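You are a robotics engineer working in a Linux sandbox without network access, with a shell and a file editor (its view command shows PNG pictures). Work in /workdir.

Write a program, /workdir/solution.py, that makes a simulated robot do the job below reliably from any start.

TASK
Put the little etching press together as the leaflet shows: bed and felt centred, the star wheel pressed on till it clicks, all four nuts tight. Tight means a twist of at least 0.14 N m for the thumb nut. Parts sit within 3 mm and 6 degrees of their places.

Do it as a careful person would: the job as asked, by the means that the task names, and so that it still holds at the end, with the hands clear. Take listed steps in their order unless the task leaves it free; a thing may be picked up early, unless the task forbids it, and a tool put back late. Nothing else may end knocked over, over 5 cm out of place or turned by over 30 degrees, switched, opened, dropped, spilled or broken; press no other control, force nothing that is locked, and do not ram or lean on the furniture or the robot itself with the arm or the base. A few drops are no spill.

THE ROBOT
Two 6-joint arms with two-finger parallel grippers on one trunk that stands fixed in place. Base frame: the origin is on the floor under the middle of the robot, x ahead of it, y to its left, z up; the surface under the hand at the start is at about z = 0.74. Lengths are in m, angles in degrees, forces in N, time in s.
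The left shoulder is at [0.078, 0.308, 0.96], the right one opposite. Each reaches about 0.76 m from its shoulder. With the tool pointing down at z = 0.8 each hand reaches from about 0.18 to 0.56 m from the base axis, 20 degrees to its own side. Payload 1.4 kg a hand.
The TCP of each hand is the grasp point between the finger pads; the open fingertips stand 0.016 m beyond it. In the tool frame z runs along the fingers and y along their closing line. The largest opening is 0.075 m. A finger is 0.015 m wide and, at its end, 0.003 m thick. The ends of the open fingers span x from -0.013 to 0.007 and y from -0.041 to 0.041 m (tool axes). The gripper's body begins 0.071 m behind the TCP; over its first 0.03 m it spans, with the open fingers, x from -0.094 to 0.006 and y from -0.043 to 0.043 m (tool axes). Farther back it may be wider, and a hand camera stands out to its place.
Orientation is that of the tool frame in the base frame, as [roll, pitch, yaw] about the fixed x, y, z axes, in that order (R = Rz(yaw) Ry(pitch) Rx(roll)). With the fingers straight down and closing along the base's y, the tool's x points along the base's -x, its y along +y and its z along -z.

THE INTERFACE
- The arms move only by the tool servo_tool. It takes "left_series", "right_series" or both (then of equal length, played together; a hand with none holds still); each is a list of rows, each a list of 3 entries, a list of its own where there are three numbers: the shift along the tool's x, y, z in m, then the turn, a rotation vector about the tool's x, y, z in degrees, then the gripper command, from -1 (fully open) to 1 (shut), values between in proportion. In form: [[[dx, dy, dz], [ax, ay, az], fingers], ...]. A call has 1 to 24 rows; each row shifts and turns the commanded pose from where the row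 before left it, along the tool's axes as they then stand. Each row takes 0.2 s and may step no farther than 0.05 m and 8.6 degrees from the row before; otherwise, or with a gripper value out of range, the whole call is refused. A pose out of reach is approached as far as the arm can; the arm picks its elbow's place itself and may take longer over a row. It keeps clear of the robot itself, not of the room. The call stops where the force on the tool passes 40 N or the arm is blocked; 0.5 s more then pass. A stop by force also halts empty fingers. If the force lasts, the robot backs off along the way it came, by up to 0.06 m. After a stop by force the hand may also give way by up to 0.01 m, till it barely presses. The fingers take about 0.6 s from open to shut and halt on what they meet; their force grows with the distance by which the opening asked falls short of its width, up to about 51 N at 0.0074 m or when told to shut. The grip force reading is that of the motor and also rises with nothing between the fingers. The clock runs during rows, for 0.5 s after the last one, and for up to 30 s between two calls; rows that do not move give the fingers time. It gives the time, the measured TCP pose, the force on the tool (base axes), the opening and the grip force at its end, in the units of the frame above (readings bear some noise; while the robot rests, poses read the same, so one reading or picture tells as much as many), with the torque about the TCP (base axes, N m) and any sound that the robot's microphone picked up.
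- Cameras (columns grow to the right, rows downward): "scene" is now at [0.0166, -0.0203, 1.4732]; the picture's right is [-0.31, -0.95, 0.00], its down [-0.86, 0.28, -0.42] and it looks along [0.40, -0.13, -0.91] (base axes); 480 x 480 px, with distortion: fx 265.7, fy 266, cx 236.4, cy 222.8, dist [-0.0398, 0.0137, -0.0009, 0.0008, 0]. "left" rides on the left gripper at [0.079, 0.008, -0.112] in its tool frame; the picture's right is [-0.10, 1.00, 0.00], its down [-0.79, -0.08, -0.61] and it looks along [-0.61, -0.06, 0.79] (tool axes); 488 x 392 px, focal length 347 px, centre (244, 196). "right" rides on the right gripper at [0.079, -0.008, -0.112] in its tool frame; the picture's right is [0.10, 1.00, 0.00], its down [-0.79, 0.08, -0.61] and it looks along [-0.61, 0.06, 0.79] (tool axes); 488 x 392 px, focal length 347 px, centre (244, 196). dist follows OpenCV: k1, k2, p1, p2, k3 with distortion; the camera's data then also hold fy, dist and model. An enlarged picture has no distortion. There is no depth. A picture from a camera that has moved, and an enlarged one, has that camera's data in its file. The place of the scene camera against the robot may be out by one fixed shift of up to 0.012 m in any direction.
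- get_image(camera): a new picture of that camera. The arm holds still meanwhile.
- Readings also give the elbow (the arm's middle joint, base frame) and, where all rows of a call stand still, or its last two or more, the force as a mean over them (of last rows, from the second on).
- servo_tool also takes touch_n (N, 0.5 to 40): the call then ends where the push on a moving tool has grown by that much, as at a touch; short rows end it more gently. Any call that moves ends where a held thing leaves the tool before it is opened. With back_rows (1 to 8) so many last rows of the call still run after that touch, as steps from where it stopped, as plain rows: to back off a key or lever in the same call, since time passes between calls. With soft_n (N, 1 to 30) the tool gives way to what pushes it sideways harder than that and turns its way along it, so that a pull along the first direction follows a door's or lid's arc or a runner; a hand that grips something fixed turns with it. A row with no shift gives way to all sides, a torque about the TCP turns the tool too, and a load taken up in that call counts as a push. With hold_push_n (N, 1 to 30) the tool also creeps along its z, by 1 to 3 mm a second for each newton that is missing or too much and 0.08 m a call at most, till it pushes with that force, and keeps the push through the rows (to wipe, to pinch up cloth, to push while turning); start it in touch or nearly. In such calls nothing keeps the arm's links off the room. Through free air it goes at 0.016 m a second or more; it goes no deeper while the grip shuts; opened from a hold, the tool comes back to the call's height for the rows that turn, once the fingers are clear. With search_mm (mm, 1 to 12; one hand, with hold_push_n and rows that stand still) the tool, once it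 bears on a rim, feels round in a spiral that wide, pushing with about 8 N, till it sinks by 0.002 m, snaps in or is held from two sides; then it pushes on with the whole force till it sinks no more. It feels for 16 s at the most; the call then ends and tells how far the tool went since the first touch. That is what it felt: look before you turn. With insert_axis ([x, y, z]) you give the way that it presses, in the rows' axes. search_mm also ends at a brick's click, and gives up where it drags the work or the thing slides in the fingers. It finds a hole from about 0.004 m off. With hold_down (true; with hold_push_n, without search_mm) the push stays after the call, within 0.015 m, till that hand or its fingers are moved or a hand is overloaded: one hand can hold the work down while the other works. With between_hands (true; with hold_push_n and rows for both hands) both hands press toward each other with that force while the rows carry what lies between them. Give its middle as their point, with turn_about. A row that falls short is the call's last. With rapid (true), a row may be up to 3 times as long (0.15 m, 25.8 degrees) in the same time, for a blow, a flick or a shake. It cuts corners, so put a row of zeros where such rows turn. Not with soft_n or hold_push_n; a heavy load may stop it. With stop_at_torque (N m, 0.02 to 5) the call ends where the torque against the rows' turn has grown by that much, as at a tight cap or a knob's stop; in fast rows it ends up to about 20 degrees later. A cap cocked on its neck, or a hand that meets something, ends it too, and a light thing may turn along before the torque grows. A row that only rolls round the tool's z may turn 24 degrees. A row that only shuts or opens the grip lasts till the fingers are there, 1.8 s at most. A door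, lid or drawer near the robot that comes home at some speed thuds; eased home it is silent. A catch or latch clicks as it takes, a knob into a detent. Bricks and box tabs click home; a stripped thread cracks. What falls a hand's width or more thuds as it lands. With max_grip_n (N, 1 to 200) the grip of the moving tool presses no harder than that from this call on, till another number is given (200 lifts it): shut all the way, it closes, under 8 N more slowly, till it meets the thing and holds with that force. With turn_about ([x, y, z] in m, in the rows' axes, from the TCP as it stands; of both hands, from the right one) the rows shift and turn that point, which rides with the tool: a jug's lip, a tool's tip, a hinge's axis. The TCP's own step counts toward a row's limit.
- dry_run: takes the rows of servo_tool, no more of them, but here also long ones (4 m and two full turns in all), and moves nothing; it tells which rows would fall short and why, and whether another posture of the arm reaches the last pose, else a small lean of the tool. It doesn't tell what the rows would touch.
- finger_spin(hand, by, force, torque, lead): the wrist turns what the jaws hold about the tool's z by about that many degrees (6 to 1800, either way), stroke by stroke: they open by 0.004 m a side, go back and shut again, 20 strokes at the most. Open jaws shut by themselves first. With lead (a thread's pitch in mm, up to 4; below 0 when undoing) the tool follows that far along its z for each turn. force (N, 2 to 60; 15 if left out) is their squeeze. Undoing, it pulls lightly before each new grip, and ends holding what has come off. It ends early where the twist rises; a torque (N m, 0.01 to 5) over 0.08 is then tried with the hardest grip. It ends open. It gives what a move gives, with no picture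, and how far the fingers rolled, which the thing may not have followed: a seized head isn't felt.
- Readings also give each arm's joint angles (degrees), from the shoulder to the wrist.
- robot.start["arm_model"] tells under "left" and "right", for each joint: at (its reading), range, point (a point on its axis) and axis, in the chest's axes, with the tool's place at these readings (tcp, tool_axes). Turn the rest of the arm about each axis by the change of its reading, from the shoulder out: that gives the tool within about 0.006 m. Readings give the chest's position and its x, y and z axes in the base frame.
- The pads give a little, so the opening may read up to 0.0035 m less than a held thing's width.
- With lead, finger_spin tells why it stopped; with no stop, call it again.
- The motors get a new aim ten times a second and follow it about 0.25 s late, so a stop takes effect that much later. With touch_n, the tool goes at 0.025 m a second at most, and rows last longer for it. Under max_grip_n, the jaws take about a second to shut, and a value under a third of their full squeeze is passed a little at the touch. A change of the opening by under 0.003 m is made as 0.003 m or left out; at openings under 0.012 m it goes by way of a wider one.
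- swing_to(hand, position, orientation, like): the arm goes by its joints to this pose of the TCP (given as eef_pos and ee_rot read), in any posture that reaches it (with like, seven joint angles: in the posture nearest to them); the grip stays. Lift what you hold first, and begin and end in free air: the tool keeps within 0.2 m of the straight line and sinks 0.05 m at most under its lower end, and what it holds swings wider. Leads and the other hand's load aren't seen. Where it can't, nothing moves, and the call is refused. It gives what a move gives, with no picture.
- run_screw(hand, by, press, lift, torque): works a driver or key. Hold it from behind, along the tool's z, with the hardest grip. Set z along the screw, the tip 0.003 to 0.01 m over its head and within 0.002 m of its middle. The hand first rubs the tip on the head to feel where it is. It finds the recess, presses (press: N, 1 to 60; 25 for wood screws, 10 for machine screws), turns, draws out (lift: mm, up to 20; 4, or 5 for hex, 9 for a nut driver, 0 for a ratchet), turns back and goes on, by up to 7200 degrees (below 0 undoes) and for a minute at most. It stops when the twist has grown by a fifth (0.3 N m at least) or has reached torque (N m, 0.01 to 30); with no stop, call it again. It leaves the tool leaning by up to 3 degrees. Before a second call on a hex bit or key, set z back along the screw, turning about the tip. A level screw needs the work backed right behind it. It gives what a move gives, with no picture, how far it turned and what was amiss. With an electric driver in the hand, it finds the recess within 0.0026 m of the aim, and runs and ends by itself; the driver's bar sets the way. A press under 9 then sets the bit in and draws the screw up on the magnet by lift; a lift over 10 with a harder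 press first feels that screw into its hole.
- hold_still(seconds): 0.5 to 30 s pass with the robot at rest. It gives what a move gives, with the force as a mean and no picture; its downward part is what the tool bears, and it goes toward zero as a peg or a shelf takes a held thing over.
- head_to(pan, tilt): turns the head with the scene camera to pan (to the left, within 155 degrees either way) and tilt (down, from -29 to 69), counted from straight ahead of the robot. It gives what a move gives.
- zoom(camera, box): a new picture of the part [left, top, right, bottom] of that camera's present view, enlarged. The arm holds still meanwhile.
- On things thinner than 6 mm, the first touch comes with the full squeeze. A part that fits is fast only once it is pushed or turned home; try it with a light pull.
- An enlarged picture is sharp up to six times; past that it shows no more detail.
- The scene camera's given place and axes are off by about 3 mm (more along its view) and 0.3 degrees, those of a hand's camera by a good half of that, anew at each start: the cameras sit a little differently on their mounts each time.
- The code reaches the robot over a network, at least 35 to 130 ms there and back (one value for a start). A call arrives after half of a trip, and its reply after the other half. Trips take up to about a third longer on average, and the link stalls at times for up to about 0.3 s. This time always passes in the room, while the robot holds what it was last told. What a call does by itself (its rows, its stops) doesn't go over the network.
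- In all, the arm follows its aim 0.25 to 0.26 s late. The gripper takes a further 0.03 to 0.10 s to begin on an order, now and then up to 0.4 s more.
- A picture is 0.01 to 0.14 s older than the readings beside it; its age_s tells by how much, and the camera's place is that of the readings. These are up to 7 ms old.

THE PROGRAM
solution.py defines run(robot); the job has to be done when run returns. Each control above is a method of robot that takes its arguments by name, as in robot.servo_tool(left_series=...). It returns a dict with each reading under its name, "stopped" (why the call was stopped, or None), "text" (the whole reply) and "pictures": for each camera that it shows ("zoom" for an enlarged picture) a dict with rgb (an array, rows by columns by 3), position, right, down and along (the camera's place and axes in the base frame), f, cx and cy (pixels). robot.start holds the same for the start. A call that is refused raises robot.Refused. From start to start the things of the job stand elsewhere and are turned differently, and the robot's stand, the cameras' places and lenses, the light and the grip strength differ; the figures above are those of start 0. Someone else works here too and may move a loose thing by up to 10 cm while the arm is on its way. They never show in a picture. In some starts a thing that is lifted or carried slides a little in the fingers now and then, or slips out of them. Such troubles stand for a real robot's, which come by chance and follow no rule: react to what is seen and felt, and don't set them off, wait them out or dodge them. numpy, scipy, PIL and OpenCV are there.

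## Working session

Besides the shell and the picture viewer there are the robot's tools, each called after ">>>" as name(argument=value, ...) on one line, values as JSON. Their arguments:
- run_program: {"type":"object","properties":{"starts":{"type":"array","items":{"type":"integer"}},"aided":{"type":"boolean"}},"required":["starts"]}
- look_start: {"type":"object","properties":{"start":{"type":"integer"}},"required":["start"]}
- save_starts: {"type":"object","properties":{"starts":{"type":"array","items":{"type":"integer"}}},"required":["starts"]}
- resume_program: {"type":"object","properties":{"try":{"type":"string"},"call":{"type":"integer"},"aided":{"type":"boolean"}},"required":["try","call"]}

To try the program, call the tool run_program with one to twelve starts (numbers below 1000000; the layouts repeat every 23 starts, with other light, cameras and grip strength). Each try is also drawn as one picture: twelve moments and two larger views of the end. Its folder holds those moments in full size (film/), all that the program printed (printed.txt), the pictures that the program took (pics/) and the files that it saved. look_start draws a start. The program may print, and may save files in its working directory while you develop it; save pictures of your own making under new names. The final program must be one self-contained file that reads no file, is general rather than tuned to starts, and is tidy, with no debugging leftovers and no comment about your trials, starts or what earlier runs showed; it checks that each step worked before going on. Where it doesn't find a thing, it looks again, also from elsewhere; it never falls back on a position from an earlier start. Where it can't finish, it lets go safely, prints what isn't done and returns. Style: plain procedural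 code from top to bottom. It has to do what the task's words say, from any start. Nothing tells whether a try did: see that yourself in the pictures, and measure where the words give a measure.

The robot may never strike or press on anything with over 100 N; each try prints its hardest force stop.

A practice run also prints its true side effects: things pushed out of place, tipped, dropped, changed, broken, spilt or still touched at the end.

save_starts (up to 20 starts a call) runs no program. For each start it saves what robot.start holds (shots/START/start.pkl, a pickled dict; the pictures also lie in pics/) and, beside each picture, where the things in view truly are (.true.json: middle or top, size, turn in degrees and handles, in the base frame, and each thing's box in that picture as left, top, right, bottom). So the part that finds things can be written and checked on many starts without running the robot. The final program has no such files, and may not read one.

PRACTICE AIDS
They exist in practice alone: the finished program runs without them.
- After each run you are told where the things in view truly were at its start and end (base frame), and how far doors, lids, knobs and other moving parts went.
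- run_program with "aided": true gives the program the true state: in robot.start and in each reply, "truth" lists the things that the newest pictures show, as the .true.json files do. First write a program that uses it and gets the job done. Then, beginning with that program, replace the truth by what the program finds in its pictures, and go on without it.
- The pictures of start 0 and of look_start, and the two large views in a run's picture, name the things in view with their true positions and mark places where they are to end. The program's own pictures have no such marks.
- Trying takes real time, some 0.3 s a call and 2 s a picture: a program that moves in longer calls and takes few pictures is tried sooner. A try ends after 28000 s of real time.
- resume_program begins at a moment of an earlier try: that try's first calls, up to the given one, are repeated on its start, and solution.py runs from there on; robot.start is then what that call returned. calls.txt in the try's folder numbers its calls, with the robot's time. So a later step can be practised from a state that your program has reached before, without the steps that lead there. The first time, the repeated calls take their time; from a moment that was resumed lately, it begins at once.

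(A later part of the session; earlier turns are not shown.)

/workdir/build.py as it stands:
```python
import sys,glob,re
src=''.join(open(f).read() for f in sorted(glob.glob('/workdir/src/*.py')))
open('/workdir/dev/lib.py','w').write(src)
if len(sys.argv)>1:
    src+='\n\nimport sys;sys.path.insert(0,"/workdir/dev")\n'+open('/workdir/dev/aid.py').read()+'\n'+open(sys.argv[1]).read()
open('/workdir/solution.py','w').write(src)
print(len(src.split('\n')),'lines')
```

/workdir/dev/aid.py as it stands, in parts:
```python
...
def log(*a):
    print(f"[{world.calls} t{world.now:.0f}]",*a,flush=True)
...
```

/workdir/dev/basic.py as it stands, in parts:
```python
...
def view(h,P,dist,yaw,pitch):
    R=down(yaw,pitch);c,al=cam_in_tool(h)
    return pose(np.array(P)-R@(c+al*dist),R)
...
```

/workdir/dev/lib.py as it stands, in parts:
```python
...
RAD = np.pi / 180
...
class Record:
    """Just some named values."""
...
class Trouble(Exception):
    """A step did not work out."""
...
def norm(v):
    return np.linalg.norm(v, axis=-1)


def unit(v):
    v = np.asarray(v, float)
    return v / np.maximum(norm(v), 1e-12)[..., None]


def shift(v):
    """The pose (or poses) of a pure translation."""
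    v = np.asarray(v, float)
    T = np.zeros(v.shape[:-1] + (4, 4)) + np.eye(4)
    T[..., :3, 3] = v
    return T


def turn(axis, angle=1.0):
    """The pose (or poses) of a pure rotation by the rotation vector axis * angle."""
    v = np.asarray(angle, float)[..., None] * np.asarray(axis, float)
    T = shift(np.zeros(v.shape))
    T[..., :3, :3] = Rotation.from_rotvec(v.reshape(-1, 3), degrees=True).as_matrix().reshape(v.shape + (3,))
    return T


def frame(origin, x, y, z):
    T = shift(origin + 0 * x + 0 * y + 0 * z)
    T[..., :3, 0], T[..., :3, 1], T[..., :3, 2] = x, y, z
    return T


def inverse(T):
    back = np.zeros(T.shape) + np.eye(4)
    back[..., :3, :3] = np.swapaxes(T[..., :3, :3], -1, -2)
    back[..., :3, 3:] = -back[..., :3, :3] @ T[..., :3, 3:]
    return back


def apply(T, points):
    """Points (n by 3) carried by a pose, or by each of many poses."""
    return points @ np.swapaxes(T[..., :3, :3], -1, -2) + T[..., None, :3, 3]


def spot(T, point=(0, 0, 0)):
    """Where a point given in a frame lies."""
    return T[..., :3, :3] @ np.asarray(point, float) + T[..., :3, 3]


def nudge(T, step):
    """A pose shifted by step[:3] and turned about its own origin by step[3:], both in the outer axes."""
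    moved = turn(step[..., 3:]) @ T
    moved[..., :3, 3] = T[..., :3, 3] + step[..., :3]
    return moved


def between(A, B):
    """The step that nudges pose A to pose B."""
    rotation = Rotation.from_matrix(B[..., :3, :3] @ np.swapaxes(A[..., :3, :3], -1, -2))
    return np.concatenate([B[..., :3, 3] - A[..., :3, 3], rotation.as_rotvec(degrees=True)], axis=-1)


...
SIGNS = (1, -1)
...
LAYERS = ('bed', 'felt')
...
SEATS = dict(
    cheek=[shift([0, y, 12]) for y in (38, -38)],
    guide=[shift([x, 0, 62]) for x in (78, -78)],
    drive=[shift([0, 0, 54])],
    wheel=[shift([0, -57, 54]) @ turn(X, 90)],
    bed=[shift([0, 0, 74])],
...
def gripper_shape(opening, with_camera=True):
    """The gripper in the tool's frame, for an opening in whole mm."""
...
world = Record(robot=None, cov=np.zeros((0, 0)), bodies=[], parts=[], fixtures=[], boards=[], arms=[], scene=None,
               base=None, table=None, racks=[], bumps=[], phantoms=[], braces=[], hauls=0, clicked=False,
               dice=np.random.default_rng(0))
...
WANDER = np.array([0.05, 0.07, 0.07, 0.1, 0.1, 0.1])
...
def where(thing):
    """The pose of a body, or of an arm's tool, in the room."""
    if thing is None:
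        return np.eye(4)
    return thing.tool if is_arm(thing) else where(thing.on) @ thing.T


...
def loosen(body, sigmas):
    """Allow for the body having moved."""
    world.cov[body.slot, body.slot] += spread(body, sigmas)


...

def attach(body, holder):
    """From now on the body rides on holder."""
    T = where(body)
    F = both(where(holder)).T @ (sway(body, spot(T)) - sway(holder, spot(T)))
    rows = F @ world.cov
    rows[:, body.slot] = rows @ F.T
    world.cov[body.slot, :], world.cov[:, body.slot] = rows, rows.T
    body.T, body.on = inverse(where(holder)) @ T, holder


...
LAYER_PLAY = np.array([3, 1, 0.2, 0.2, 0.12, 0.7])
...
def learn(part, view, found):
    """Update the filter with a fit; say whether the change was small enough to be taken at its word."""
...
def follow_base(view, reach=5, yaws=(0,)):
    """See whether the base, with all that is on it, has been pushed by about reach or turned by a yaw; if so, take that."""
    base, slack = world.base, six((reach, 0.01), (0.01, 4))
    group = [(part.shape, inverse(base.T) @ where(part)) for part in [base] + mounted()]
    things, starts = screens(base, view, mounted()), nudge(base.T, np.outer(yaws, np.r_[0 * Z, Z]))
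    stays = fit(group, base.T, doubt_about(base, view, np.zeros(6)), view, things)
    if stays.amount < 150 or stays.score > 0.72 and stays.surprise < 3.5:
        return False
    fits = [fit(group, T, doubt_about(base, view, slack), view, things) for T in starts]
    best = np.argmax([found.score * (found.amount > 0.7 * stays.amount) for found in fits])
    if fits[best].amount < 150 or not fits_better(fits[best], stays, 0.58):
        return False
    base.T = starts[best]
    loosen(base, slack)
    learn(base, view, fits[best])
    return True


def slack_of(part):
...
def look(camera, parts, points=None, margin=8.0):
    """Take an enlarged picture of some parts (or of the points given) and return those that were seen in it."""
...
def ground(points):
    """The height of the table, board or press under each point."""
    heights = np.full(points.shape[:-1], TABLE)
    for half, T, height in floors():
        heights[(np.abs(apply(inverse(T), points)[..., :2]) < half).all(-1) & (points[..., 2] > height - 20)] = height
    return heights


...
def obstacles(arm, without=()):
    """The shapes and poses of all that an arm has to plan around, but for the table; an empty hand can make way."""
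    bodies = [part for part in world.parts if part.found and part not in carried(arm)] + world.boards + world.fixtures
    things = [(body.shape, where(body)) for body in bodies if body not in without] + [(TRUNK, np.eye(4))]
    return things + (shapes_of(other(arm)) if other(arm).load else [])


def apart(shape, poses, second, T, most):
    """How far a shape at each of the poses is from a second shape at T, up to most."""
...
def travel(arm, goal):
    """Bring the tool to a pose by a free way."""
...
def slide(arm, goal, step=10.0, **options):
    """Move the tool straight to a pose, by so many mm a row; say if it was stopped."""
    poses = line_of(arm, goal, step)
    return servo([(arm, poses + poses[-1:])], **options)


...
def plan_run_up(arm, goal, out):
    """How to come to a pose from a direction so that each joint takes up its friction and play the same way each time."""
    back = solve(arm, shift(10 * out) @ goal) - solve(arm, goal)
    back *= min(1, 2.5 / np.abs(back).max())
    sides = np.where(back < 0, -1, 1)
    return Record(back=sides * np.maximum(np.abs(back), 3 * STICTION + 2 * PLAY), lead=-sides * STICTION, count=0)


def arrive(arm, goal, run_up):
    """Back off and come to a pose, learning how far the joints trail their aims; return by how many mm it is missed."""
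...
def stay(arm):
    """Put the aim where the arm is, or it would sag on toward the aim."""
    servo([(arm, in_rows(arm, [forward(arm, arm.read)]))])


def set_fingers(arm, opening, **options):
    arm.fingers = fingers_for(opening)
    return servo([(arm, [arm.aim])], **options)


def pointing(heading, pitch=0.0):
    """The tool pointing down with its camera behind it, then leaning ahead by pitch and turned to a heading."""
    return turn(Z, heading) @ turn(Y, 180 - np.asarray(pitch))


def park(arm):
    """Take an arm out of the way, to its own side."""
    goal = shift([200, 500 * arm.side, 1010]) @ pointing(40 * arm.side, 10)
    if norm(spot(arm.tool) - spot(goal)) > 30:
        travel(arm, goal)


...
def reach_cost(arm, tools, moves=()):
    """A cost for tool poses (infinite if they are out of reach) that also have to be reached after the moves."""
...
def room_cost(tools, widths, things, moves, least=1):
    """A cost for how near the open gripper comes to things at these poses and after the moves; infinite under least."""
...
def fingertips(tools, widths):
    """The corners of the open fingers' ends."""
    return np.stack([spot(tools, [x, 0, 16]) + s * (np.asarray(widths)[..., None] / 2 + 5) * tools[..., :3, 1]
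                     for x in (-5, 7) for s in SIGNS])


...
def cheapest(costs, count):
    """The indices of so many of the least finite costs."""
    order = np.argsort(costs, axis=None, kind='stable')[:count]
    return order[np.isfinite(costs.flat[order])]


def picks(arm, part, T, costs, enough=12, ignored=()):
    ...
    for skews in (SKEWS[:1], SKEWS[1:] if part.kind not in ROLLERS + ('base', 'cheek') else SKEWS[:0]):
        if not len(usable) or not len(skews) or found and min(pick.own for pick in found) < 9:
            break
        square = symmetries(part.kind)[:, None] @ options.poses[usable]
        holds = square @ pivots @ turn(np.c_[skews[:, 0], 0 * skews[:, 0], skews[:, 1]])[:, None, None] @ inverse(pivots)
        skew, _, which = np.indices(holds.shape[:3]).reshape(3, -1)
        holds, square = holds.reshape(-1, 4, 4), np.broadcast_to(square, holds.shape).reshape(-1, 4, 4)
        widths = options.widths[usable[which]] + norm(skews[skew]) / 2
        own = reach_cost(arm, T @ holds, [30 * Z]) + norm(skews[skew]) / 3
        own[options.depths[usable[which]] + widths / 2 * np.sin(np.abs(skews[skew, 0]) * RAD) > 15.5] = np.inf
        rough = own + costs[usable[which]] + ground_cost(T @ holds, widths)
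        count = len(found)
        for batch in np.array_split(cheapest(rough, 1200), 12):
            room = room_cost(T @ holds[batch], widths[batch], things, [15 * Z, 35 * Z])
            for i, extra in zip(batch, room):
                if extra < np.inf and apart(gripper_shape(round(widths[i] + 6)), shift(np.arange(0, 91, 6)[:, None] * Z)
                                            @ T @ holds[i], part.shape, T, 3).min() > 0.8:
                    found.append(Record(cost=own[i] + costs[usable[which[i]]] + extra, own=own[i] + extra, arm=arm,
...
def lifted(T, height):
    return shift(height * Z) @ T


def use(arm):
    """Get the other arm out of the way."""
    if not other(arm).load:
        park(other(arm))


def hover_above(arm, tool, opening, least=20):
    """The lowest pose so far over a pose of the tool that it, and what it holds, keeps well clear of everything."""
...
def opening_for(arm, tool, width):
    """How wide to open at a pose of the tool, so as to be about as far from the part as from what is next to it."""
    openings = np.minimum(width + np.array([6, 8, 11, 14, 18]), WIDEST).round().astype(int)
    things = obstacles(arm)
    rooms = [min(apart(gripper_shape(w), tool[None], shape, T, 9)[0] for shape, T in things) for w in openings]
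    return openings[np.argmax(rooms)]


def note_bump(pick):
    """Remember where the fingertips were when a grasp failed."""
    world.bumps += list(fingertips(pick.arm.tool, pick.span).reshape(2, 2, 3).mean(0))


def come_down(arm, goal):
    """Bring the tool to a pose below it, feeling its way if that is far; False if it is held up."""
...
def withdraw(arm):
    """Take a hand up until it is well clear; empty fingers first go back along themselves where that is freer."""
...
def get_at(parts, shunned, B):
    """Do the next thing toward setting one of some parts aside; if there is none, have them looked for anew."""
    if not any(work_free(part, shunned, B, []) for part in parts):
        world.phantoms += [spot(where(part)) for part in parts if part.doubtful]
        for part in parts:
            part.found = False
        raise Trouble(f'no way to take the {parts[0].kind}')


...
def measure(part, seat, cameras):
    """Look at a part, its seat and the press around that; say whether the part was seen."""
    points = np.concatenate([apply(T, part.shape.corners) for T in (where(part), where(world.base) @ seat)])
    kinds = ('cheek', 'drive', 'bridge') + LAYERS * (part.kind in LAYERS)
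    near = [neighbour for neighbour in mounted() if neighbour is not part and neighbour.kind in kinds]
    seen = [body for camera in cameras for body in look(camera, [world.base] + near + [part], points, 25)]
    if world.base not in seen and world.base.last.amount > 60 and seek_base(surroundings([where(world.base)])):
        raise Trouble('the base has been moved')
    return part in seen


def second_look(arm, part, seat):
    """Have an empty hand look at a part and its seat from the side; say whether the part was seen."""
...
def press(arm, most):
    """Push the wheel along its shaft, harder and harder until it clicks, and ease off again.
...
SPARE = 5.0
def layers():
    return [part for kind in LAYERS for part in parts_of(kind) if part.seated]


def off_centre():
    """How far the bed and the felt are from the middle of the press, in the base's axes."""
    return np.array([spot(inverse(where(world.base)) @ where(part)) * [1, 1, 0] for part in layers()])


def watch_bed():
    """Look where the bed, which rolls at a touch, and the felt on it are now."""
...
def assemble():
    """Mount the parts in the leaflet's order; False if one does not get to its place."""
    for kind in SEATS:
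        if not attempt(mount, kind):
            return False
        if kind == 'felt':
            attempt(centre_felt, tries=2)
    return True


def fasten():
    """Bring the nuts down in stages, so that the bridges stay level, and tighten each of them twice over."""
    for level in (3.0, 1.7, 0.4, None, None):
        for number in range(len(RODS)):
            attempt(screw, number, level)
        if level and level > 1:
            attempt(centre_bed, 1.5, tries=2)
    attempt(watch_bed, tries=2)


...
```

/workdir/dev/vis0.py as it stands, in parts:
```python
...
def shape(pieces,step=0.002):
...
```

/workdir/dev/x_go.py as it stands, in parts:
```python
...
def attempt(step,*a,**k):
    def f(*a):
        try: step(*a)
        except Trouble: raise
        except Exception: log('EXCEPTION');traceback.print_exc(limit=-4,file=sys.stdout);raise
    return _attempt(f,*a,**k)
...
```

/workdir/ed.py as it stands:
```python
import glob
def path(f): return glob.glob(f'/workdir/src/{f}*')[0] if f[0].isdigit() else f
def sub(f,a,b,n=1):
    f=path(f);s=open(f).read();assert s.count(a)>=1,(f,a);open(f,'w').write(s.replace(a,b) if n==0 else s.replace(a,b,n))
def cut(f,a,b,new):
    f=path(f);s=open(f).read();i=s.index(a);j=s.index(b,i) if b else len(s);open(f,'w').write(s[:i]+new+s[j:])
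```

```bash
cd /workdir; a=1034; sed -n "$((a-48)),${a}p" runs/046_start48/printed.txt | grep -v "False 0.00" | cut -c1-150; echo; a=$(grep -n "release 0 \[('felt" runs/046_start40/printed.txt | cut -d: -f1); sed -n "$((a-48)),${a}p" runs/046_start40/printed.txt | grep -v "False 0.00"| cut -c1-150
```

```text
[677 t1390] measure True felt miss [ 1.7  0.5 -0.1 -0.  -0.5  0.2] in hand [-36.   2.  51. 168.  -2. -62.] 
[677 t1390] lower True drop 4.0 miss [ 1.7  0.5 -0.1 -0.  -0.5  0.2] 
[678 t1396] creep None [-0.5 -0.9 -1.1  0.   0.2  0. ] F [ 0.2 -0.4  1.8] 
[679 t1396]    see right base True 0.79 n101 s2.4 [-0.3 -0.3  0.  -0.2  0.   0.4] 
[679 t1396]    see right cheek True 0.83 n136 s3.0 [ 0.6  0.9 -0.4 -0.1  0.1  0.2] 
[679 t1396] follow_base () [443.  71. 744.  -0.   0.   0.]
[679 t1396]    see right cheek True 0.84 n136 s4.0 [ 2.3  0.1 -0.7  0.1  0.  -0.5] 
[679 t1396]    see right bed True 0.82 n126 s1.6 [ 1.9  0.2 -0.7  0.  -0.   0.1] 
[679 t1396]    see right felt True 0.81 n184 s0.4 [ 0.3  0.  -0.2  0.1  0.1  0.1] 
[680 t1396]    see scene base True 0.79 n89 s3.5 [-1.3  0.2  2.3 -0.   0.   0.6] 
[680 t1396]    see scene bed False 0.86 n20 s1.0 [ 0.4  0.4 -0.2  0.  -0.   0.1] 
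[680 t1396] measure True felt miss [-0.1 -1.1 -5.3 -0.3  0.3  0.1] in hand [-36.   2.  51. 168.  -2. -62.] 
[681 t1400] creep None [-0.1 -0.7 -2.2 -0.1  0.1  0.1] F [-0.1 -0.2 -0.3] 
[682 t1400]    see right base True 0.80 n111 s1.3 [-0.5 -0.8 -0.3 -0.3  0.   0. ] 
[682 t1400]    see right cheek True 0.82 n140 s3.3 [-0.8  0.8  0.1 -0.   0.   0.3] 
[682 t1400]    see right cheek True 0.84 n133 s5.1 [ 2.5  0.  -0.7  0.2 -0.  -0.5] 
[682 t1400]    see right bed True 0.82 n130 s1.5 [ 1.5  0.1 -0.4  0.2  0.   0. ] 
[682 t1400]    see right felt True 0.81 n184 s0.2 [ 0.2 -0.  -0.1  0.   0.1 -0.1] 
[683 t1400]    see scene base True 0.79 n82 s2.6 [-1.4 -0.1  2.5 -0.2  0.1  0.3] 
[683 t1400]    see scene bed False 0.85 n19 s0.6 [ 0.2  0.2 -0.3  0.   0.   0.1] 
[683 t1400] measure True felt miss [ 0.3 -0.1 -5.6 -0.2  0.1  0.1] in hand [-36.   2.  51. 168.  -2. -62.] 
[686 t1406]    slide right miss [-0.8  0.1  3.9  0.   0.   0.1] F [-0.3  1.1 -1.9]
[687 t1406]    see right base True 0.79 n67 s2.1 [ 0.6  0.2  0.8  0.1 -0.1  0.2] 
[687 t1406]    see right cheek True 0.83 n260 s2.9 [ 0.5  0.9 -0.4  0.1 -0.1  0.2] 
[687 t1406] follow_base () [444.  71. 744.  -0.   0.   0.]
[687 t1406]    see right cheek True 0.84 n250 s3.8 [ 0.6  0.4 -0.8  0.1 -0.2 -0.3] 
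[687 t1406]    see right bed True 0.84 n102 s3.3 [-0.4  0.3  0.5  0.  -0.2  0.5] 
[687 t1406]    see right felt True 0.82 n240 s2.4 [-1.3  1.9 -0.6  0.1  0.1  0.2] 
[688 t1406]    see scene base True 0.76 n149 s2.6 [-2.1 -1.1  4.3 -0.2 -0.1  0.3] 
[688 t1406]    see scene bed True 0.78 n70 s1.0 [-1.6 -0.4  2.4  0.2 -0.   0. ] 
[688 t1406] measure True felt miss [ 1.  -1.8  0.  -0.1 -0.  -0.2] in hand  
[688 t1406] release 0 [('felt', array([ 1. , -1.8, -0. ,  0. ,  0. , -0.2]))] 

[437 t822] line_up miss [ -0.3  -0.4 -49.1  -0.1  -0.2  -0.1] 
[438 t825]    slide right miss [-0.4  0.7  0.7  0.3  0.2  0.1] F [5.5 3.5 0.6]
[438 t825] enter True side 0 miss [ -0.5   0.7 -31.1   0.3   0.2   0.1] 
[439 t827]    slide right miss [-0.5  0.2 -1.5 -0.   0.4  0.1] F [ 4.1  2.5 -0.2]
[440 t827]    see right base True 0.70 n112 s1.5 [-0.7 -0.2  0.  -0.  -0.  -0. ] 
[440 t827]    see right cheek True 0.80 n199 s2.5 [ 0.4  0.  -1.1  0.2 -0.  -0.1] 
[440 t827] follow_base () [401. -33. 744.   0.   0.  -1.]
[440 t827]    see right cheek True 0.79 n212 s3.9 [ 0.7  0.4 -0.5 -0.2  0.2  0.1] 
[440 t827]    see right bed True 0.87 n56 s1.3 [ 0.6 -0.2 -0.5 -0.  -0.  -0.1] 
[440 t827]    see right felt True 0.86 n111 s1.1 [-0.   0.2 -0.5 -0.2 -0.5 -0.2] 
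[441 t827]    see scene base True 0.70 n501 s2.9 [ 0.3 -0.2  1.   0.2  0.1  0.1] 
[441 t827]    see scene cheek True 0.78 n247 s3.1 [ 0.2 -0.3  1.1  0.2  0.  -0.3] 
[441 t827]    see scene cheek True 0.74 n269 s2.1 [ 0.2  0.   0.9 -0.   0.1  0.2] 
[441 t827]    see scene bed True 0.84 n203 s1.8 [  5.1  -1.3 -11.8  -0.5   0.1  -0.5] 
[441 t827]    see scene drive True 0.71 n32 s0.9 [-3.3 -0.1  6.  -0.1 -0.   0.1] 
[441 t827]    see scene felt True 0.84 n165 s0.8 [ 0.9 -0.1 -0.9 -0.   0.   0. ] 
[441 t827] measure True felt miss [-2.4  0.5 -4.7  0.3  1.   0.3] in hand [  62.   -1.    5. -179.    1.   15.] 
[441 t827] lower True drop 4.0 miss [-2.4  0.5 -4.7  0.3  1.   0.3] 
[442 t832] creep None [-0.9 -0.1  0.3 -0.3 -0.3  0. ] F [-0.6  0.5  1.1] 
[443 t832]    see right base True 0.68 n96 s1.2 [-0.5 -0.6 -0.   0.   0.1 -0.1] 
[443 t832]    see right cheek True 0.82 n199 s3.3 [ 0.8  0.  -1.1  0.3  0.  -0.1] 
[443 t832]    see right cheek True 0.80 n215 s3.3 [ 0.3  0.7 -0.7 -0.2  0.   0.1] 
[443 t832]    see right bed True 0.85 n90 s3.0 [ 0.7  0.7 -0.2  0.2 -0.   0.6] 
[443 t832]    see right felt True 0.86 n111 s0.3 [-0.   0.  -0.1 -0.1 -0.1 -0.1] 
[444 t832]    see scene base True 0.71 n508 s2.5 [-0.7 -0.1  2.7  0.1  0.1  0.2] 
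[444 t832]    see scene cheek True 0.77 n240 s2.9 [-0.1 -0.2  1.2  0.1  0.  -0.4] 
[444 t832]    see scene cheek True 0.79 n272 s3.7 [-0.6 -0.7  1.9 -0.4  0.1  0. ] 
[444 t832]    see scene bed True 0.83 n184 s1.8 [  5.7   0.2 -11.5   0.1  -0.    0.1] 
[444 t832]    see scene drive True 0.80 n32 s1.5 [ 3.7 -1.2 -5.7  0.2  0.  -0.6] 
[444 t832]    see scene felt True 0.83 n218 s1.6 [ 0.6 -0.4 -0.2 -0.1  0.1 -0.2] 
[444 t832] measure True felt miss [-0.7 -0.6 -4.  -0.  -0.1  0.1] in hand [  62.   -1.    5. -179.    1.   15.] 
[447 t838]    slide right miss [ 0.4  0.8  4.3  0.  -0.2  0. ] F [-1.5 -0.7 -1.7]
[448 t838]    see right base True 0.73 n228 s3.3 [ 0.7  0.1  0.2  0.  -0.4 -0. ] 
[448 t838]    see right cheek True 0.82 n129 s2.3 [ 0.  -0.2 -1.   0.1 -0.1 -0.1] 
[448 t838] follow_base () [401. -33. 744.   0.   0.  -1.]
[448 t838]    see right cheek True 0.79 n172 s2.2 [ 0.2  0.4 -0.9 -0.1  0.   0.3] 
[448 t838]    see right bed True 0.77 n124 s1.6 [ 0.6 -0.1 -0.5  0.1 -0.   0.1] 
[448 t838]    see right felt True 0.86 n120 s2.4 [ 2.4  2.1 -0.8 -0.  -0.1 -0. ] 
[449 t838]    see scene base True 0.71 n521 s2.9 [-0.  -0.8  1.8  0.   0.1 -0.1] 
[449 t838]    see scene cheek True 0.80 n269 s3.0 [-0.2 -0.4  1.7  0.1  0.  -0.3] 
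[449 t838]    see scene cheek True 0.80 n249 s1.9 [-0.1 -0.1  1.1 -0.   0.1  0.2] 
[449 t838]    see scene bed True 0.84 n202 s2.3 [ 2.4 -0.1 -2.8  0.1 -0.2 -0.1] 
[449 t838]    see scene drive False 0.77 n24 s0.6 [-0.3  0.   0.1 -0.1 -0.   0.2] 
[449 t838]    see scene felt True 0.85 n144 s0.9 [ 2.5 -0.3 -4.7 -0.1  0.  -0.2] 
[449 t838] measure True felt miss [-2.7 -2.   0.   0.   0.1  0.1] in hand  
[449 t838] release 0 [('felt', array([-2.7, -2. ,  0. ,  0. ,  0. ,  0.1]))] 
```

```bash
cd /workdir; for s in 61 52 55; do echo == $s; awk -F'[][ ]' '$2>=0 && $2<=60' runs/046_start$s/printed.txt | grep "see left base\|see right base\|follow_base\|register base\|checkpoint" | head -14 | cut -c1-130; done
```

```text
== 61
[13 t6] register base q0.77 [ 577.    9.  744.    0.   -0. -169.] 
[16 t27] follow_base () [ 578.    8.  744.   -0.    0. -168.]
[16 t27]    see left base True 0.76 n886 s2.1 [ 1.1 -1.3 -0.3  0.9  0.7 -0. ] 
[18 t32] follow_base () [ 583.   -1.  744.   -0.    0. -169.]
[18 t32]    see left base True 0.77 n938 s0.6 [-0.7  0.   0.6  0.1 -0.   0. ] 
[20 t38]    see left base True 0.76 n1269 s3.4 [ 3.2 -3.9 -1.  -0.   0.6 -0.3] 
[25 t55] follow_base () [ 587.   -2.  744.   -0.    0. -172.]
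[25 t55]    see right base True 0.80 n901 s2.0 [-0.9  0.1 -0.4  0.3 -0.8 -0. ] 
[27 t58]    see right base True 0.78 n1101 s3.0 [ 0.2  3.   1.9  0.1 -0.6  0.3] 
[29 t62]    see right base True 0.79 n866 s2.1 [-1.6 -0.2  1.8 -0.2  0.2 -0.1] 
[29 t62] checkpoint 
[36 t114]    see left base True 0.79 n870 s1.8 [-1.2 -1.2  1.8 -0.1 -0.  -0.1] 
[39 t117]    see left base True 0.78 n789 s2.2 [-1.   0.7  0.3  0.3  0.  -0.1] 
[53 t143]    see left base True 0.78 n791 s0.5 [ 1.  -0.5  0.1  0.   0.1  0.1] 
== 52
[14 t7] register base q0.78 [529. -56. 744.  -0.  -0.  96.] 
[17 t35]    see left base True 0.78 n906 s3.4 [ -2.4  11.5 -11.8   0.3   4.    0.6] 
[19 t38]    see left base True 0.80 n1104 s1.7 [ 1.4 -1.4  3.2 -0.  -0.4 -0. ] 
[21 t44]    see left base True 0.77 n912 s3.3 [-4.  -5.4  0.6  0.1  0.8 -0.4] 
[26 t60] follow_base () [544. -62. 744.   0.   0.  95.]
[26 t60]    see right base True 0.81 n1000 s1.7 [ 0.  -0.2 -0.2 -0.3 -0.9 -0.1] 
[28 t65]    see right base True 0.77 n989 s2.9 [-3.   2.   2.8  0.3 -0.4  0.3] 
[30 t71]    see right base True 0.79 n1025 s2.5 [-3.7 -1.7 -0.5  0.   0.7 -0.2] 
[30 t71] checkpoint 
[55 t156]    see left base True 0.79 n854 s2.1 [ 1.4  2.2  1.3 -0.2 -0.1  0.2] 
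[58 t160]    see left base True 0.78 n928 s2.4 [-1.7 -0.2 -0.9 -0.1  0.1 -0. ] 
== 55
[14 t4] register base q0.76 [547.  22. 744.  -0.   0.  90.] 
[17 t26] follow_base () [555.  21. 744.   0.   0.  87.]
[17 t26]    see left base True 0.78 n970 s1.9 [ 1.5 -0.6  0.5  0.1  0.8 -0. ] 
[19 t31]    see left base True 0.78 n1163 s2.7 [ 0.1 -3.   3.1 -0.   0.1 -0.1] 
[21 t36]    see left base True 0.75 n1010 s2.7 [ 1.  -4.6  2.7 -0.2  0.  -0.3] 
[26 t53]    see right base True 0.72 n945 s3.0 [-12.2  22.    6.3   2.4  -0.7   2. ] 
[28 t56]    see right base True 0.70 n1009 s2.7 [-1.1 -0.   3.3 -0.  -0.5 -0. ] 
[30 t60]    see right base True 0.74 n1010 s1.7 [-2.8 -0.5 -0.1 -0.1  0.2  0.2] 
[30 t60] checkpoint 
[36 t108]    see left base True 0.78 n589 s3.4 [ 2.  -0.3  0.1  0.2  0.9 -0.1] 
[39 t111]    see left base True 0.78 n577 s2.7 [-1.  -1.4 -0.2  0.1  0.1 -0.3] 
[51 t132]    see left base True 0.78 n538 s1.4 [ 1.3 -1.6  1.6 -0.1  0.   0.4] 
```

```bash
cd /workdir; grep -n "ground_cost\|bumps\|note_bump\|unsettle\|push_end\|best_push\|centre_bed\|centre_felt\|watch_bed" src/* dev/aid.py | cut -c1-170; cat dev/ck.py; cat src/72* | sed -n 1,110p
```

```text
src/40_filter.py:6:               base=None, table=None, racks=[], bumps=[], phantoms=[], braces=[], hauls=0, clicked=False,
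src/40_filter.py:116:def unsettle(arm):
src/70_grasp.py:104:def ground_cost(tools, widths):
src/70_grasp.py:110:    bumps = sum(3 * np.exp(-(norm(tips - bump) / 9) ** 2).sum(0) for bump in world.bumps)
src/70_grasp.py:111:    return np.where(room > 0.8, 0.25 * (7 - room).clip(0) ** 2 + bumps, np.inf)
src/70_grasp.py:136:        rough = own + costs[usable[which]] + ground_cost(T @ holds, widths)
src/72_stance.py:150:        costs[steep] = ground_cost(tools[steep], np.broadcast_to(options.widths[index], steep.shape)[steep])
src/72_stance.py:179:    near = cheapest(costs + ground_cost(tools, width), 60)
src/75_skills.py:38:def note_bump(pick):
src/75_skills.py:40:    world.bumps += list(fingertips(pick.arm.tool, pick.span).reshape(2, 2, 3).mean(0))
src/75_skills.py:56:    note_bump(pick)
src/75_skills.py:111:        note_bump(pick)
src/75_skills.py:149:    unsettle(pick.arm)
src/85_seat.py:84:    unsettle(arm)
src/85_seat.py:176:        unsettle(arm)
src/88_centre.py:18:def watch_bed():
src/88_centre.py:30:def best_push(part, move, raised_by):
src/88_centre.py:51:def push_end(part, move, raised_by=0.0):
src/88_centre.py:53:    push, way = best_push(part, move, raised_by), np.sign(move) * X
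src/88_centre.py:89:def centre_felt():
src/88_centre.py:93:        watch_bed()
src/88_centre.py:96:        push_end(felt, -spot(felt.T)[0].clip(-8, 8), raised_by)
src/88_centre.py:99:def centre_bed(within):
src/88_centre.py:103:        watch_bed()
src/88_centre.py:107:        push_end(layers()[0], moves[worst.argmin()])
src/90_job.py:49:            attempt(centre_felt, tries=2)
src/90_job.py:59:            attempt(centre_bed, 1.5, tries=2)
src/90_job.py:60:    attempt(watch_bed, tries=2)
from off import *
def ck(run,n):
    import glob
    d=glob.glob(f'/workdir/runs/{run}*')[0]
    world.__dict__.update(Up(open(f'{d}/ck_{int(n):04d}.pkl','rb')).load())
    world.phantoms=[];world.braces=[];world.hauls=0
    for a in world.arms: a.barred=getattr(a,'barred',[])
    for p in world.parts: p.doubtful=False;p.dead_ends=[];p.twists=getattr(p,'twists',[])


# ---------------------------------------------------------------- choosing where the base stands and where to put things down

def stands_safely(poses, margin):
    return inside_table(apply(poses, np.array([[x, y, 0] for x in (98, -98) for y in (46, -46)]))).min(-1) > margin


def base_room(poses, things, wheel):
    """The clearance of the base at these poses, with its wheel if asked, from the things."""
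    room = np.full(len(poses), 20.0)
    for shape, T in things:
        room = np.minimum(room, apart(FOOTPRINTS[wheel], poses, shape, T, 20))
    return room


def stances():
    """Poses for the base on the bare table: for each heading and side, the nearest that is safe and two behind it."""
    centre, fixed = spot(where(world.base)), [(body.shape, body.T) for body in world.boards + world.fixtures]
    found = []
    for yaw in range(0, 360, 15):
        for y in np.arange(-180, 181, 20) + centre[1].round(-1):
            row = shift([[x, y, TABLE + FEET] for x in range(260, 620, 6)]) @ turn(Z, yaw)
            found += list(row[stands_safely(row, 7)][:11:5])
    found = np.array(found)
    return found[base_room(found, fixed, False) > 8]


def stance_costs(kind, number, poses):
    """The cost of bringing a loose part of a kind to a seat, for each of these poses of the base."""
    options, way = grasps(kind), ways(kind, number)
    best, every = np.full(len(poses), np.inf), np.arange(len(options.costs))
    lying_at = np.array([where(part) for part in parts_of(kind) if part.found and not part.seated])
    for arm in world.arms:
        takes = np.zeros(len(every))
        if len(lying_at):
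            handy = grounded(SHAPES[kind], shift([420, 400 * arm.side, TABLE]) @ turn(Z, np.arange(0, 360, 30)))
            regrasp = dict(cheek=25, wheel=20, drive=16, top=14).get(kind, 8) + lying_costs(arm, kind, handy, every).min(0)
            # There is seldom room to pass a large part from one hand to the other.
            regrasp += (60 if SHAPES[kind].radius > 45 else 22) * any(arm.side * spot(lying_at)[:, 1] < 0)
            takes = np.minimum(lying_costs(arm, kind, lying_at, every), regrasp).mean(0)
        costs = way.costs + (options.costs + takes)[way.index]
        order = cheapest(costs, len(costs))
        some = order[np.unique((way.tools[order, :3, :3] * 3).round().reshape(-1, 9), axis=0, return_index=True)[1]]
        best = np.minimum(best, (costs[some] + work_cost(arm, kind, poses[:, None], way.tools[some])).min(1))
    if list(SEATS).index(kind) >= list(SEATS).index('wheel'):
        best[base_room(poses, [(body.shape, body.T) for body in world.boards + world.fixtures], True) < 6] = np.inf
    return best.clip(max=200) + (45 - inside_table(spot(poses, spot(SEATS[kind][number]))).clip(max=45)) / 20


def mounted():
    return [part for part in world.parts if part.seated]


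def open_seats(kind):
    return [number for number in range(len(SEATS[kind])) if number not in [part.number for part in parts_of(kind) if part.seated]]


@functools.cache
def handles():
    """The grasps on the posts of the bare base: their poses, widths, costs and corners (0 to 3)."""
    options, B = grasps('base'), shift((TABLE + FEET) * Z)
    steep = np.flatnonzero((options.poses[:, 2, 2] < -0.45) & (options.costs < 1))
    poses = (symmetries('base')[:, None] @ options.poses[steep]).reshape(-1, 4, 4)
    widths, costs = np.tile(options.widths[steep], 2), np.tile(options.costs[steep], 2)
    costs = costs + room_cost(B @ poses, widths, [(SHAPES['base'], B)], [15 * Z, 35 * Z, 70 * Z])
    good = costs < 8
    return Record(poses=poses[good], widths=widths[good], costs=costs[good], corners=(poses[good, :2, 3] > 0) @ [2, 1])


def yaw_of(T):
    return np.arctan2(T[..., 1, 0], T[..., 0, 0]) / RAD


def carry_costs(poses):
    """For each two of these poses of the base, the cost of carrying it between them by two opposite posts."""
    options = handles()
    left, right = (reach_cost(arm, poses[:, None] @ options.poses, [25 * Z]) + options.costs for arm in world.arms)

    def at_both(costs):
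        return np.array([np.maximum(costs, row).min(1, initial=np.inf) for row in costs])

    reach = np.min([at_both(left[:, options.corners == k]) + at_both(right[:, options.corners == 3 - k]) for k in range(4)], axis=0)
    turned = np.abs((yaw_of(poses)[:, None] - yaw_of(poses) + 180) % 360 - 180)
    return np.where(turned < 106, 14 + reach / 2 + turned / 40 + norm(spot(poses)[:, None] - spot(poses)) / 100, np.inf)


def job_costs(poses):
    """The cost of the whole job for each of these poses of the base."""
    return sum(stance_costs(kind, number, poses) for kind in SEATS for number in range(len(SEATS[kind])))


def better_stances(places, costs, gain):
    """Poses to carry the base to next, on its way to the best of the places; none unless that gains so much."""
    here = flat(where(world.base))[None]
    poses, costs = np.concatenate([here, places]), np.r_[job_costs(here), costs]
    hops = carry_costs(poses)
    hops[0], hops[:, 0] = hops[0].clip(max=45), np.inf
    to_go = (shortest_path(hops) + costs).min(1)
    better = cheapest(hops[0] + to_go, 12)
    return poses[better[to_go[better] < to_go[0]]] if to_go[0] + gain < costs[0] else []


# The cost of a place from which no way leads straight to a seat.
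NO_WAY = 70

# Small parts are turned upright in stages; let go with these tilts and spins, they still fall upright.
TILTS = dict(nut=[(28, 15)], block=[(15, 0), (12, 90)], bridge=[(46, 0)])
```

```bash
cd /workdir; cat > /tmp/e1.py <<'EOF'
from ed import *
sub('70','''def ground_cost(tools, widths):
    """A cost for how near the gripper comes to the ground, and its fingertips to where they have met something unseen."""
''','''def bump_cost(tools, widths):
    """A cost for how near the fingertips come to where grasps have failed; infinite where that was three times or so."""
    tips = fingertips(tools, widths)
    cost = sum(3 * np.exp(-(norm(tips - bump) / 9) ** 2).sum(0) for bump in world.bumps)
    return np.where(cost < 15, cost, np.inf)


def ground_cost(tools, widths):
    """A cost for how near the gripper comes to the ground."""
''')
sub('70','''    bumps = sum(3 * np.exp(-(norm(tips - bump) / 9) ** 2).sum(0) for bump in world.bumps)
    return np.where(room > 0.8, 0.25 * (7 - room).clip(0) ** 2 + bumps, np.inf)
''','''    return np.where(room > 0.8, 0.25 * (7 - room).clip(0) ** 2, np.inf)
''')
sub('70','''        own = reach_cost(arm, T @ holds, [30 * Z]) + norm(skews[skew]) / 3
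''','''        own = reach_cost(arm, T @ holds, [30 * Z]) + bump_cost(T @ holds, widths) + norm(skews[skew]) / 3
''')
sub('72','''cheapest(costs + ground_cost(tools, width), 60)''','''cheapest(costs + ground_cost(tools, width) + bump_cost(tools, width), 60)''')
sub('75','''    rooms = [min(apart(gripper_shape(w), tool[None], shape, T, 9)[0] for shape, T in things) for w in openings]
    return openings[np.argmax(rooms)]


def note_bump(pick):
    """Remember where the fingertips were when a grasp failed."""
    world.bumps += list(fingertips(pick.arm.tool, pick.span).reshape(2, 2, 3).mean(0))
''','''    rooms = [min(apart(gripper_shape(w), tool[None], shape, T, 9)[0] for shape, T in things) - w / 50
             - bump_cost(tool, w - 10).clip(max=15) / 2 for w in openings]
    return openings[np.argmax(rooms)]


def note_bump(arm, opening):
    """Remember where the open fingertips were when a grasp failed."""
    world.bumps += list(fingertips(arm.tool, opening - 10).reshape(2, 2, 3).mean(0))
''')
sub('75','''    note_bump(pick)
    slide(pick.arm''','''    note_bump(pick.arm, pick.arm.opening)
    slide(pick.arm''')
sub('75','''        note_bump(pick)
        set_fingers''','''        note_bump(arm, opening)
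        set_fingers''')
sub('75','''        world.phantoms += [spot(where(part)) for part in parts if part.doubtful]
''','''        world.bumps = []
        world.phantoms += [spot(where(part)) for part in parts if part.doubtful]
''')
sub('40','''def attach(body, holder):''','''def distrust(arm, share):
    """Allow for the joints' constant errors being other than they were found to be elsewhere."""
    constant = slice(arm.slot.start, arm.slot.start + 6)
    world.cov[constant, constant] += np.diag((share * WANDER) ** 2)


def attach(body, holder):''')
sub('50','''    loosen(base, slack)
    learn(base, view, fits[best])
''','''    loosen(base, slack)
    if view.camera.on:
        distrust(view.camera.on, min(norm(fits[best].step[:2]), 4))
    learn(base, view, fits[best])
''')
sub('85','''    seen = [body for camera in cameras for body in look(camera, [world.base] + near + [part], points, 25)]
''','''    bodies, seen = [world.base] + near + [part], []
    for camera in cameras:
        before = inverse(where(cameras[0])) @ where(world.base)
        seen += look(camera, bodies, points, 25)
        moved = norm(between(before, inverse(where(cameras[0])) @ where(world.base))[:3])
        if camera is not cameras[0] and moved > 1.5:
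            seen += look(cameras[0], bodies, points, 25)
''')
cut('88','def watch_bed():',None,'''def watch_bed():
    """Look where the bed, which rolls at a touch, and the felt on it are now."""
    bed, felt = layers()
    loosen(bed, 1.3 * LAYER_PLAY)
    loosen(felt, 0.3 * LAYER_PLAY)
    for arm in world.arms:
        park(arm)
    measure(bed, SEATS['bed'][0], [world.scene])
    any(second_look(arm, bed, SEATS['bed'][0]) for arm in world.arms[::1 if spot(where(bed))[1] > 0 else -1])
    log('centre', off_centre().round(1).tolist())


def plan_push(part, move, x=0.0, raised_by=0.0):
    """The best way to push the bed or the felt with the back of a finger: at an end, or at x along a side.

    The move and the poses of the tool are given in the part's frame.
    """
    way, best = unit(move), Record(cost=np.inf)
    at = x * X - way * part.shape.high
    aside, inward, roll = np.array(list(itertools.product(range(-50, 51, 10), range(-20, 26, 5), SIGNS))).T
    depth = dict(bed=6.0, felt=2.6)[part.kind] - raised_by
    tips = np.c_[depth * np.tan((14 + inward).clip(0) * RAD), 0 * aside, 6 * np.abs(np.sin(aside * RAD)) - depth]
    rim = frame(at + part.shape.high * Z, -way, np.cross(way, Z), Z)
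    turned = rim @ shift(tips) @ turn(Y, -inward) @ turn(X, aside) @ pointing(90 * roll)
    for arm, opening in itertools.product(world.arms, (24, 46)):
        tools = turned @ shift(-np.c_[1 + 0 * roll, roll * (opening / 2 + 3), 16 + 0 * roll])
        costs = reach_cost(arm, where(part) @ tools, [25 * Z]) + (inward / dict(bed=15, felt=7)[part.kind]) ** 2
        costs[(inward < 0) & (part.kind == 'felt')] = np.inf
        some = cheapest(costs, 120)
        widths, things = np.full(len(some), opening + 2 * norm(move)), obstacles(arm, layers())
        costs = costs[some] + room_cost(where(part) @ tools[some], widths, things, [20 * Z], 2)
        for i in cheapest(costs, 1):
            if costs[i] < best.cost:
                best = Record(cost=costs[i], part=part, at=at, move=move, arm=arm, tool=tools[some[i]], opening=opening)
    return best


def plan_side_push(part):
    """The best way to push the bed or the felt sideways; the end that is pushed goes a little past the middle."""
    T, pushes = inverse(where(world.base)) @ where(part), []
    way = -np.sign(spot(T)[1]) * Y
    for x in (54, -54, 62, -62):
        length = min(1.8 * abs(spot(T)[1]), 1.5 - spot(T, x * X) @ way)
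        pushes.append(plan_push(part, length * way, x) if length > 1 else Record(cost=np.inf))
        pushes[-1].cost += abs(x) / 4 - 5 * length
    return min(pushes, key=lambda push: push.cost)


def carry_out(push):
    """Set a finger beside the bed or the felt, push by opening the fingers, and see what has come of it."""
    if push.cost == np.inf:
        raise Trouble('no way to push the bed or the felt to the middle')
    part, arm, way = push.part, push.arm, unit(push.move)
    narrow, moving = push.opening - 2 * SPARE, layers()[:1 + LAYERS.index(part.kind)]
    pivot = np.roll(push.at[:2], 0) * 0

    def look_at_end(share):
        for layer in moving:
            loosen(layer, share * np.maximum(LAYER_PLAY, 2 * np.abs(way[[0, 1, 2, 2, 2, 1]])))
        ends = [apply(where(layer), layer.shape.corners[layer.shape.corners @ push.at > 0]) for layer in layers()]
        look(arm.camera, [world.base] + moving, np.concatenate(ends), 20)

    use(arm)
    set_fingers(arm, narrow, max_grip_n=15)
    travel(arm, hover_above(arm, where(part) @ push.tool, push.opening))
    look_at_end(0.1)
    if not come_down(arm, lifted(where(part) @ push.tool, 22)):
        raise Trouble(f'the fingers do not get to the {part.kind}')
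    run_up = plan_run_up(arm, where(part) @ push.tool, Z)
    arrive(arm, lifted(where(part) @ push.tool, 10), run_up)
    look_at_end(0.3)
    goal = spot(part.T, push.at + push.move) @ way
    arrive(arm, lifted(where(part) @ push.tool, 5), run_up)
    for count in range(3):
        left = goal - spot(part.T, push.at) @ way
        log('push', part.kind, push.at, f'left {left:.1f} open {arm.opening:.1f}', between(arm.tool, where(part) @ push.tool).round(1), arm.force)
        if count and not 0.8 < left < norm(push.move) + 1:
            break
        arrive(arm, where(part) @ push.tool, run_up)
        stay(arm)
        reach = between(arm.tool, where(part) @ push.tool)[:3] @ where(part)[:3, :3] @ way + left + 0.6 * count - 0.4
        log('push reach', round(reach, 1), between(arm.tool, where(part) @ push.tool).round(1))
        for opening in (push.opening + 2 * reach - 3.5, push.opening + 2 * reach, narrow):
            set_fingers(arm, opening)
        # Pushed at one end of a side, the part swings about its other end.
        swung = np.cross(push.at, way) / (2 * push.at @ push.at) * [0, 0, 1]
        part.T = nudge(part.T, left * np.r_[way * (1 - norm(swung) * norm(push.at)), swung / RAD])
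        look_at_end(0.5)
    withdraw(arm)
    watch_bed()


def centre_sideways(within):
    """Push the bed and then the felt sideways, unless they are so near to the middle of the press."""
    for part, _ in itertools.product(layers(), range(2)):
        if abs(off_centre()[LAYERS.index(part.kind), 1]) > within:
            carry_out(plan_side_push(part))


def centre_felt():
    """While the felt still lies free, push it along the bed to its middle."""
    felt = layers()[1]
    for raised_by in (0, -0.8, 0.8):
        if abs(spot(felt.T)[0]) > 1.2:
            carry_out(plan_push(felt, -spot(felt.T)[0].clip(-8, 8) * X, 0, raised_by))


def centre_bed(within):
    """Unless the bed and the felt are so near to the middle of the press, push the bed along until they are."""
    moves = np.arange(-10, 10.1, 0.1)[:, None] * X
    for _ in range(3):
        worst = norm(off_centre() + moves[:, None]).max(1)
        if norm(off_centre()).max() > max(within, worst.min() + 0.5):
            carry_out(plan_push(layers()[0], moves[worst.argmin()]))
''')
sub('88','''    pivot = np.roll(push.at[:2], 0) * 0
''','')
sub('90','''        if kind == 'felt':
            attempt(centre_felt, tries=2)
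''','''        if kind == 'felt' and attempt(watch_bed, tries=2):
            attempt(centre_sideways, 1.2, tries=2)
            attempt(centre_felt, tries=2)
''')
sub('90','''        if level and level > 1:
            attempt(centre_bed, 1.5, tries=2)
''','''        if level and level > 1 and attempt(watch_bed, tries=2):
            attempt(centre_sideways, 2.1, tries=1)
            attempt(centre_bed, 1.5, tries=2)
''')
EOF
cp /tmp/e1.py ./_e1.py; python3 _e1.py; rm _e1.py; python3 build.py dev/x_go.py; grep -n "checkpoint felt\|checkpoint top" runs/046_start*/printed.txt runs/044_start{28,29,31}/printed.txt runs/042_start*/printed.txt | awk '{print $1,$3,$4}' | tr '\n' ';'
```

```text
3646 lines
runs/046_start40/printed.txt:761:[449 checkpoint felt;runs/046_start40/printed.txt:910:[520 checkpoint top;runs/046_start48/printed.txt:1035:[688 checkpoint felt;runs/046_start48/printed.txt:1155:[736 checkpoint top;runs/046_start52/printed.txt:856:[488 checkpoint felt;runs/046_start52/printed.txt:994:[552 checkpoint top;runs/046_start55/printed.txt:1136:[490 checkpoint felt;runs/046_start55/printed.txt:1336:[562 checkpoint top;runs/046_start58/printed.txt:758:[398 checkpoint felt;runs/046_start58/printed.txt:856:[436 checkpoint top;runs/046_start61/printed.txt:1267:[601 checkpoint felt;runs/046_start61/printed.txt:1366:[644 checkpoint top;runs/044_start28/printed.txt:845:[463 checkpoint felt;runs/044_start28/printed.txt:956:[504 checkpoint felt;runs/044_start28/printed.txt:1053:[543 checkpoint top;runs/044_start29/printed.txt:833:[512 checkpoint felt;runs/044_start29/printed.txt:974:[580 checkpoint top;runs/044_start31/printed.txt:783:[447 checkpoint felt;runs/044_start31/printed.txt:931:[522 checkpoint top;runs/042_start44/printed.txt:857:[506 checkpoint felt;runs/042_start44/printed.txt:938:[538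 checkpoint top;runs/042_start60/printed.txt:1063:[614 checkpoint felt;runs/042_start60/printed.txt:1209:[668 checkpoint top;runs/042_start66/printed.txt:973:[526 checkpoint felt;runs/042_start66/printed.txt:1069:[566 checkpoint top;runs/042_start72/printed.txt:884:[492 checkpoint felt;runs/042_start72/printed.txt:980:[530 checkpoint top;runs/042_start85/printed.txt:981:[593 checkpoint felt;runs/042_start85/printed.txt:992:[604 checkpoint felt;runs/042_start85/printed.txt:1073:[640 checkpoint felt;runs/042_start85/printed.txt:1166:[678 checkpoint top;runs/042_start88/printed.txt:673:[420 checkpoint felt;runs/042_start88/printed.txt:691:[440 checkpoint felt;runs/042_start88/printed.txt:772:[471 checkpoint felt;runs/042_start88/printed.txt:866:[508 checkpoint top;
```

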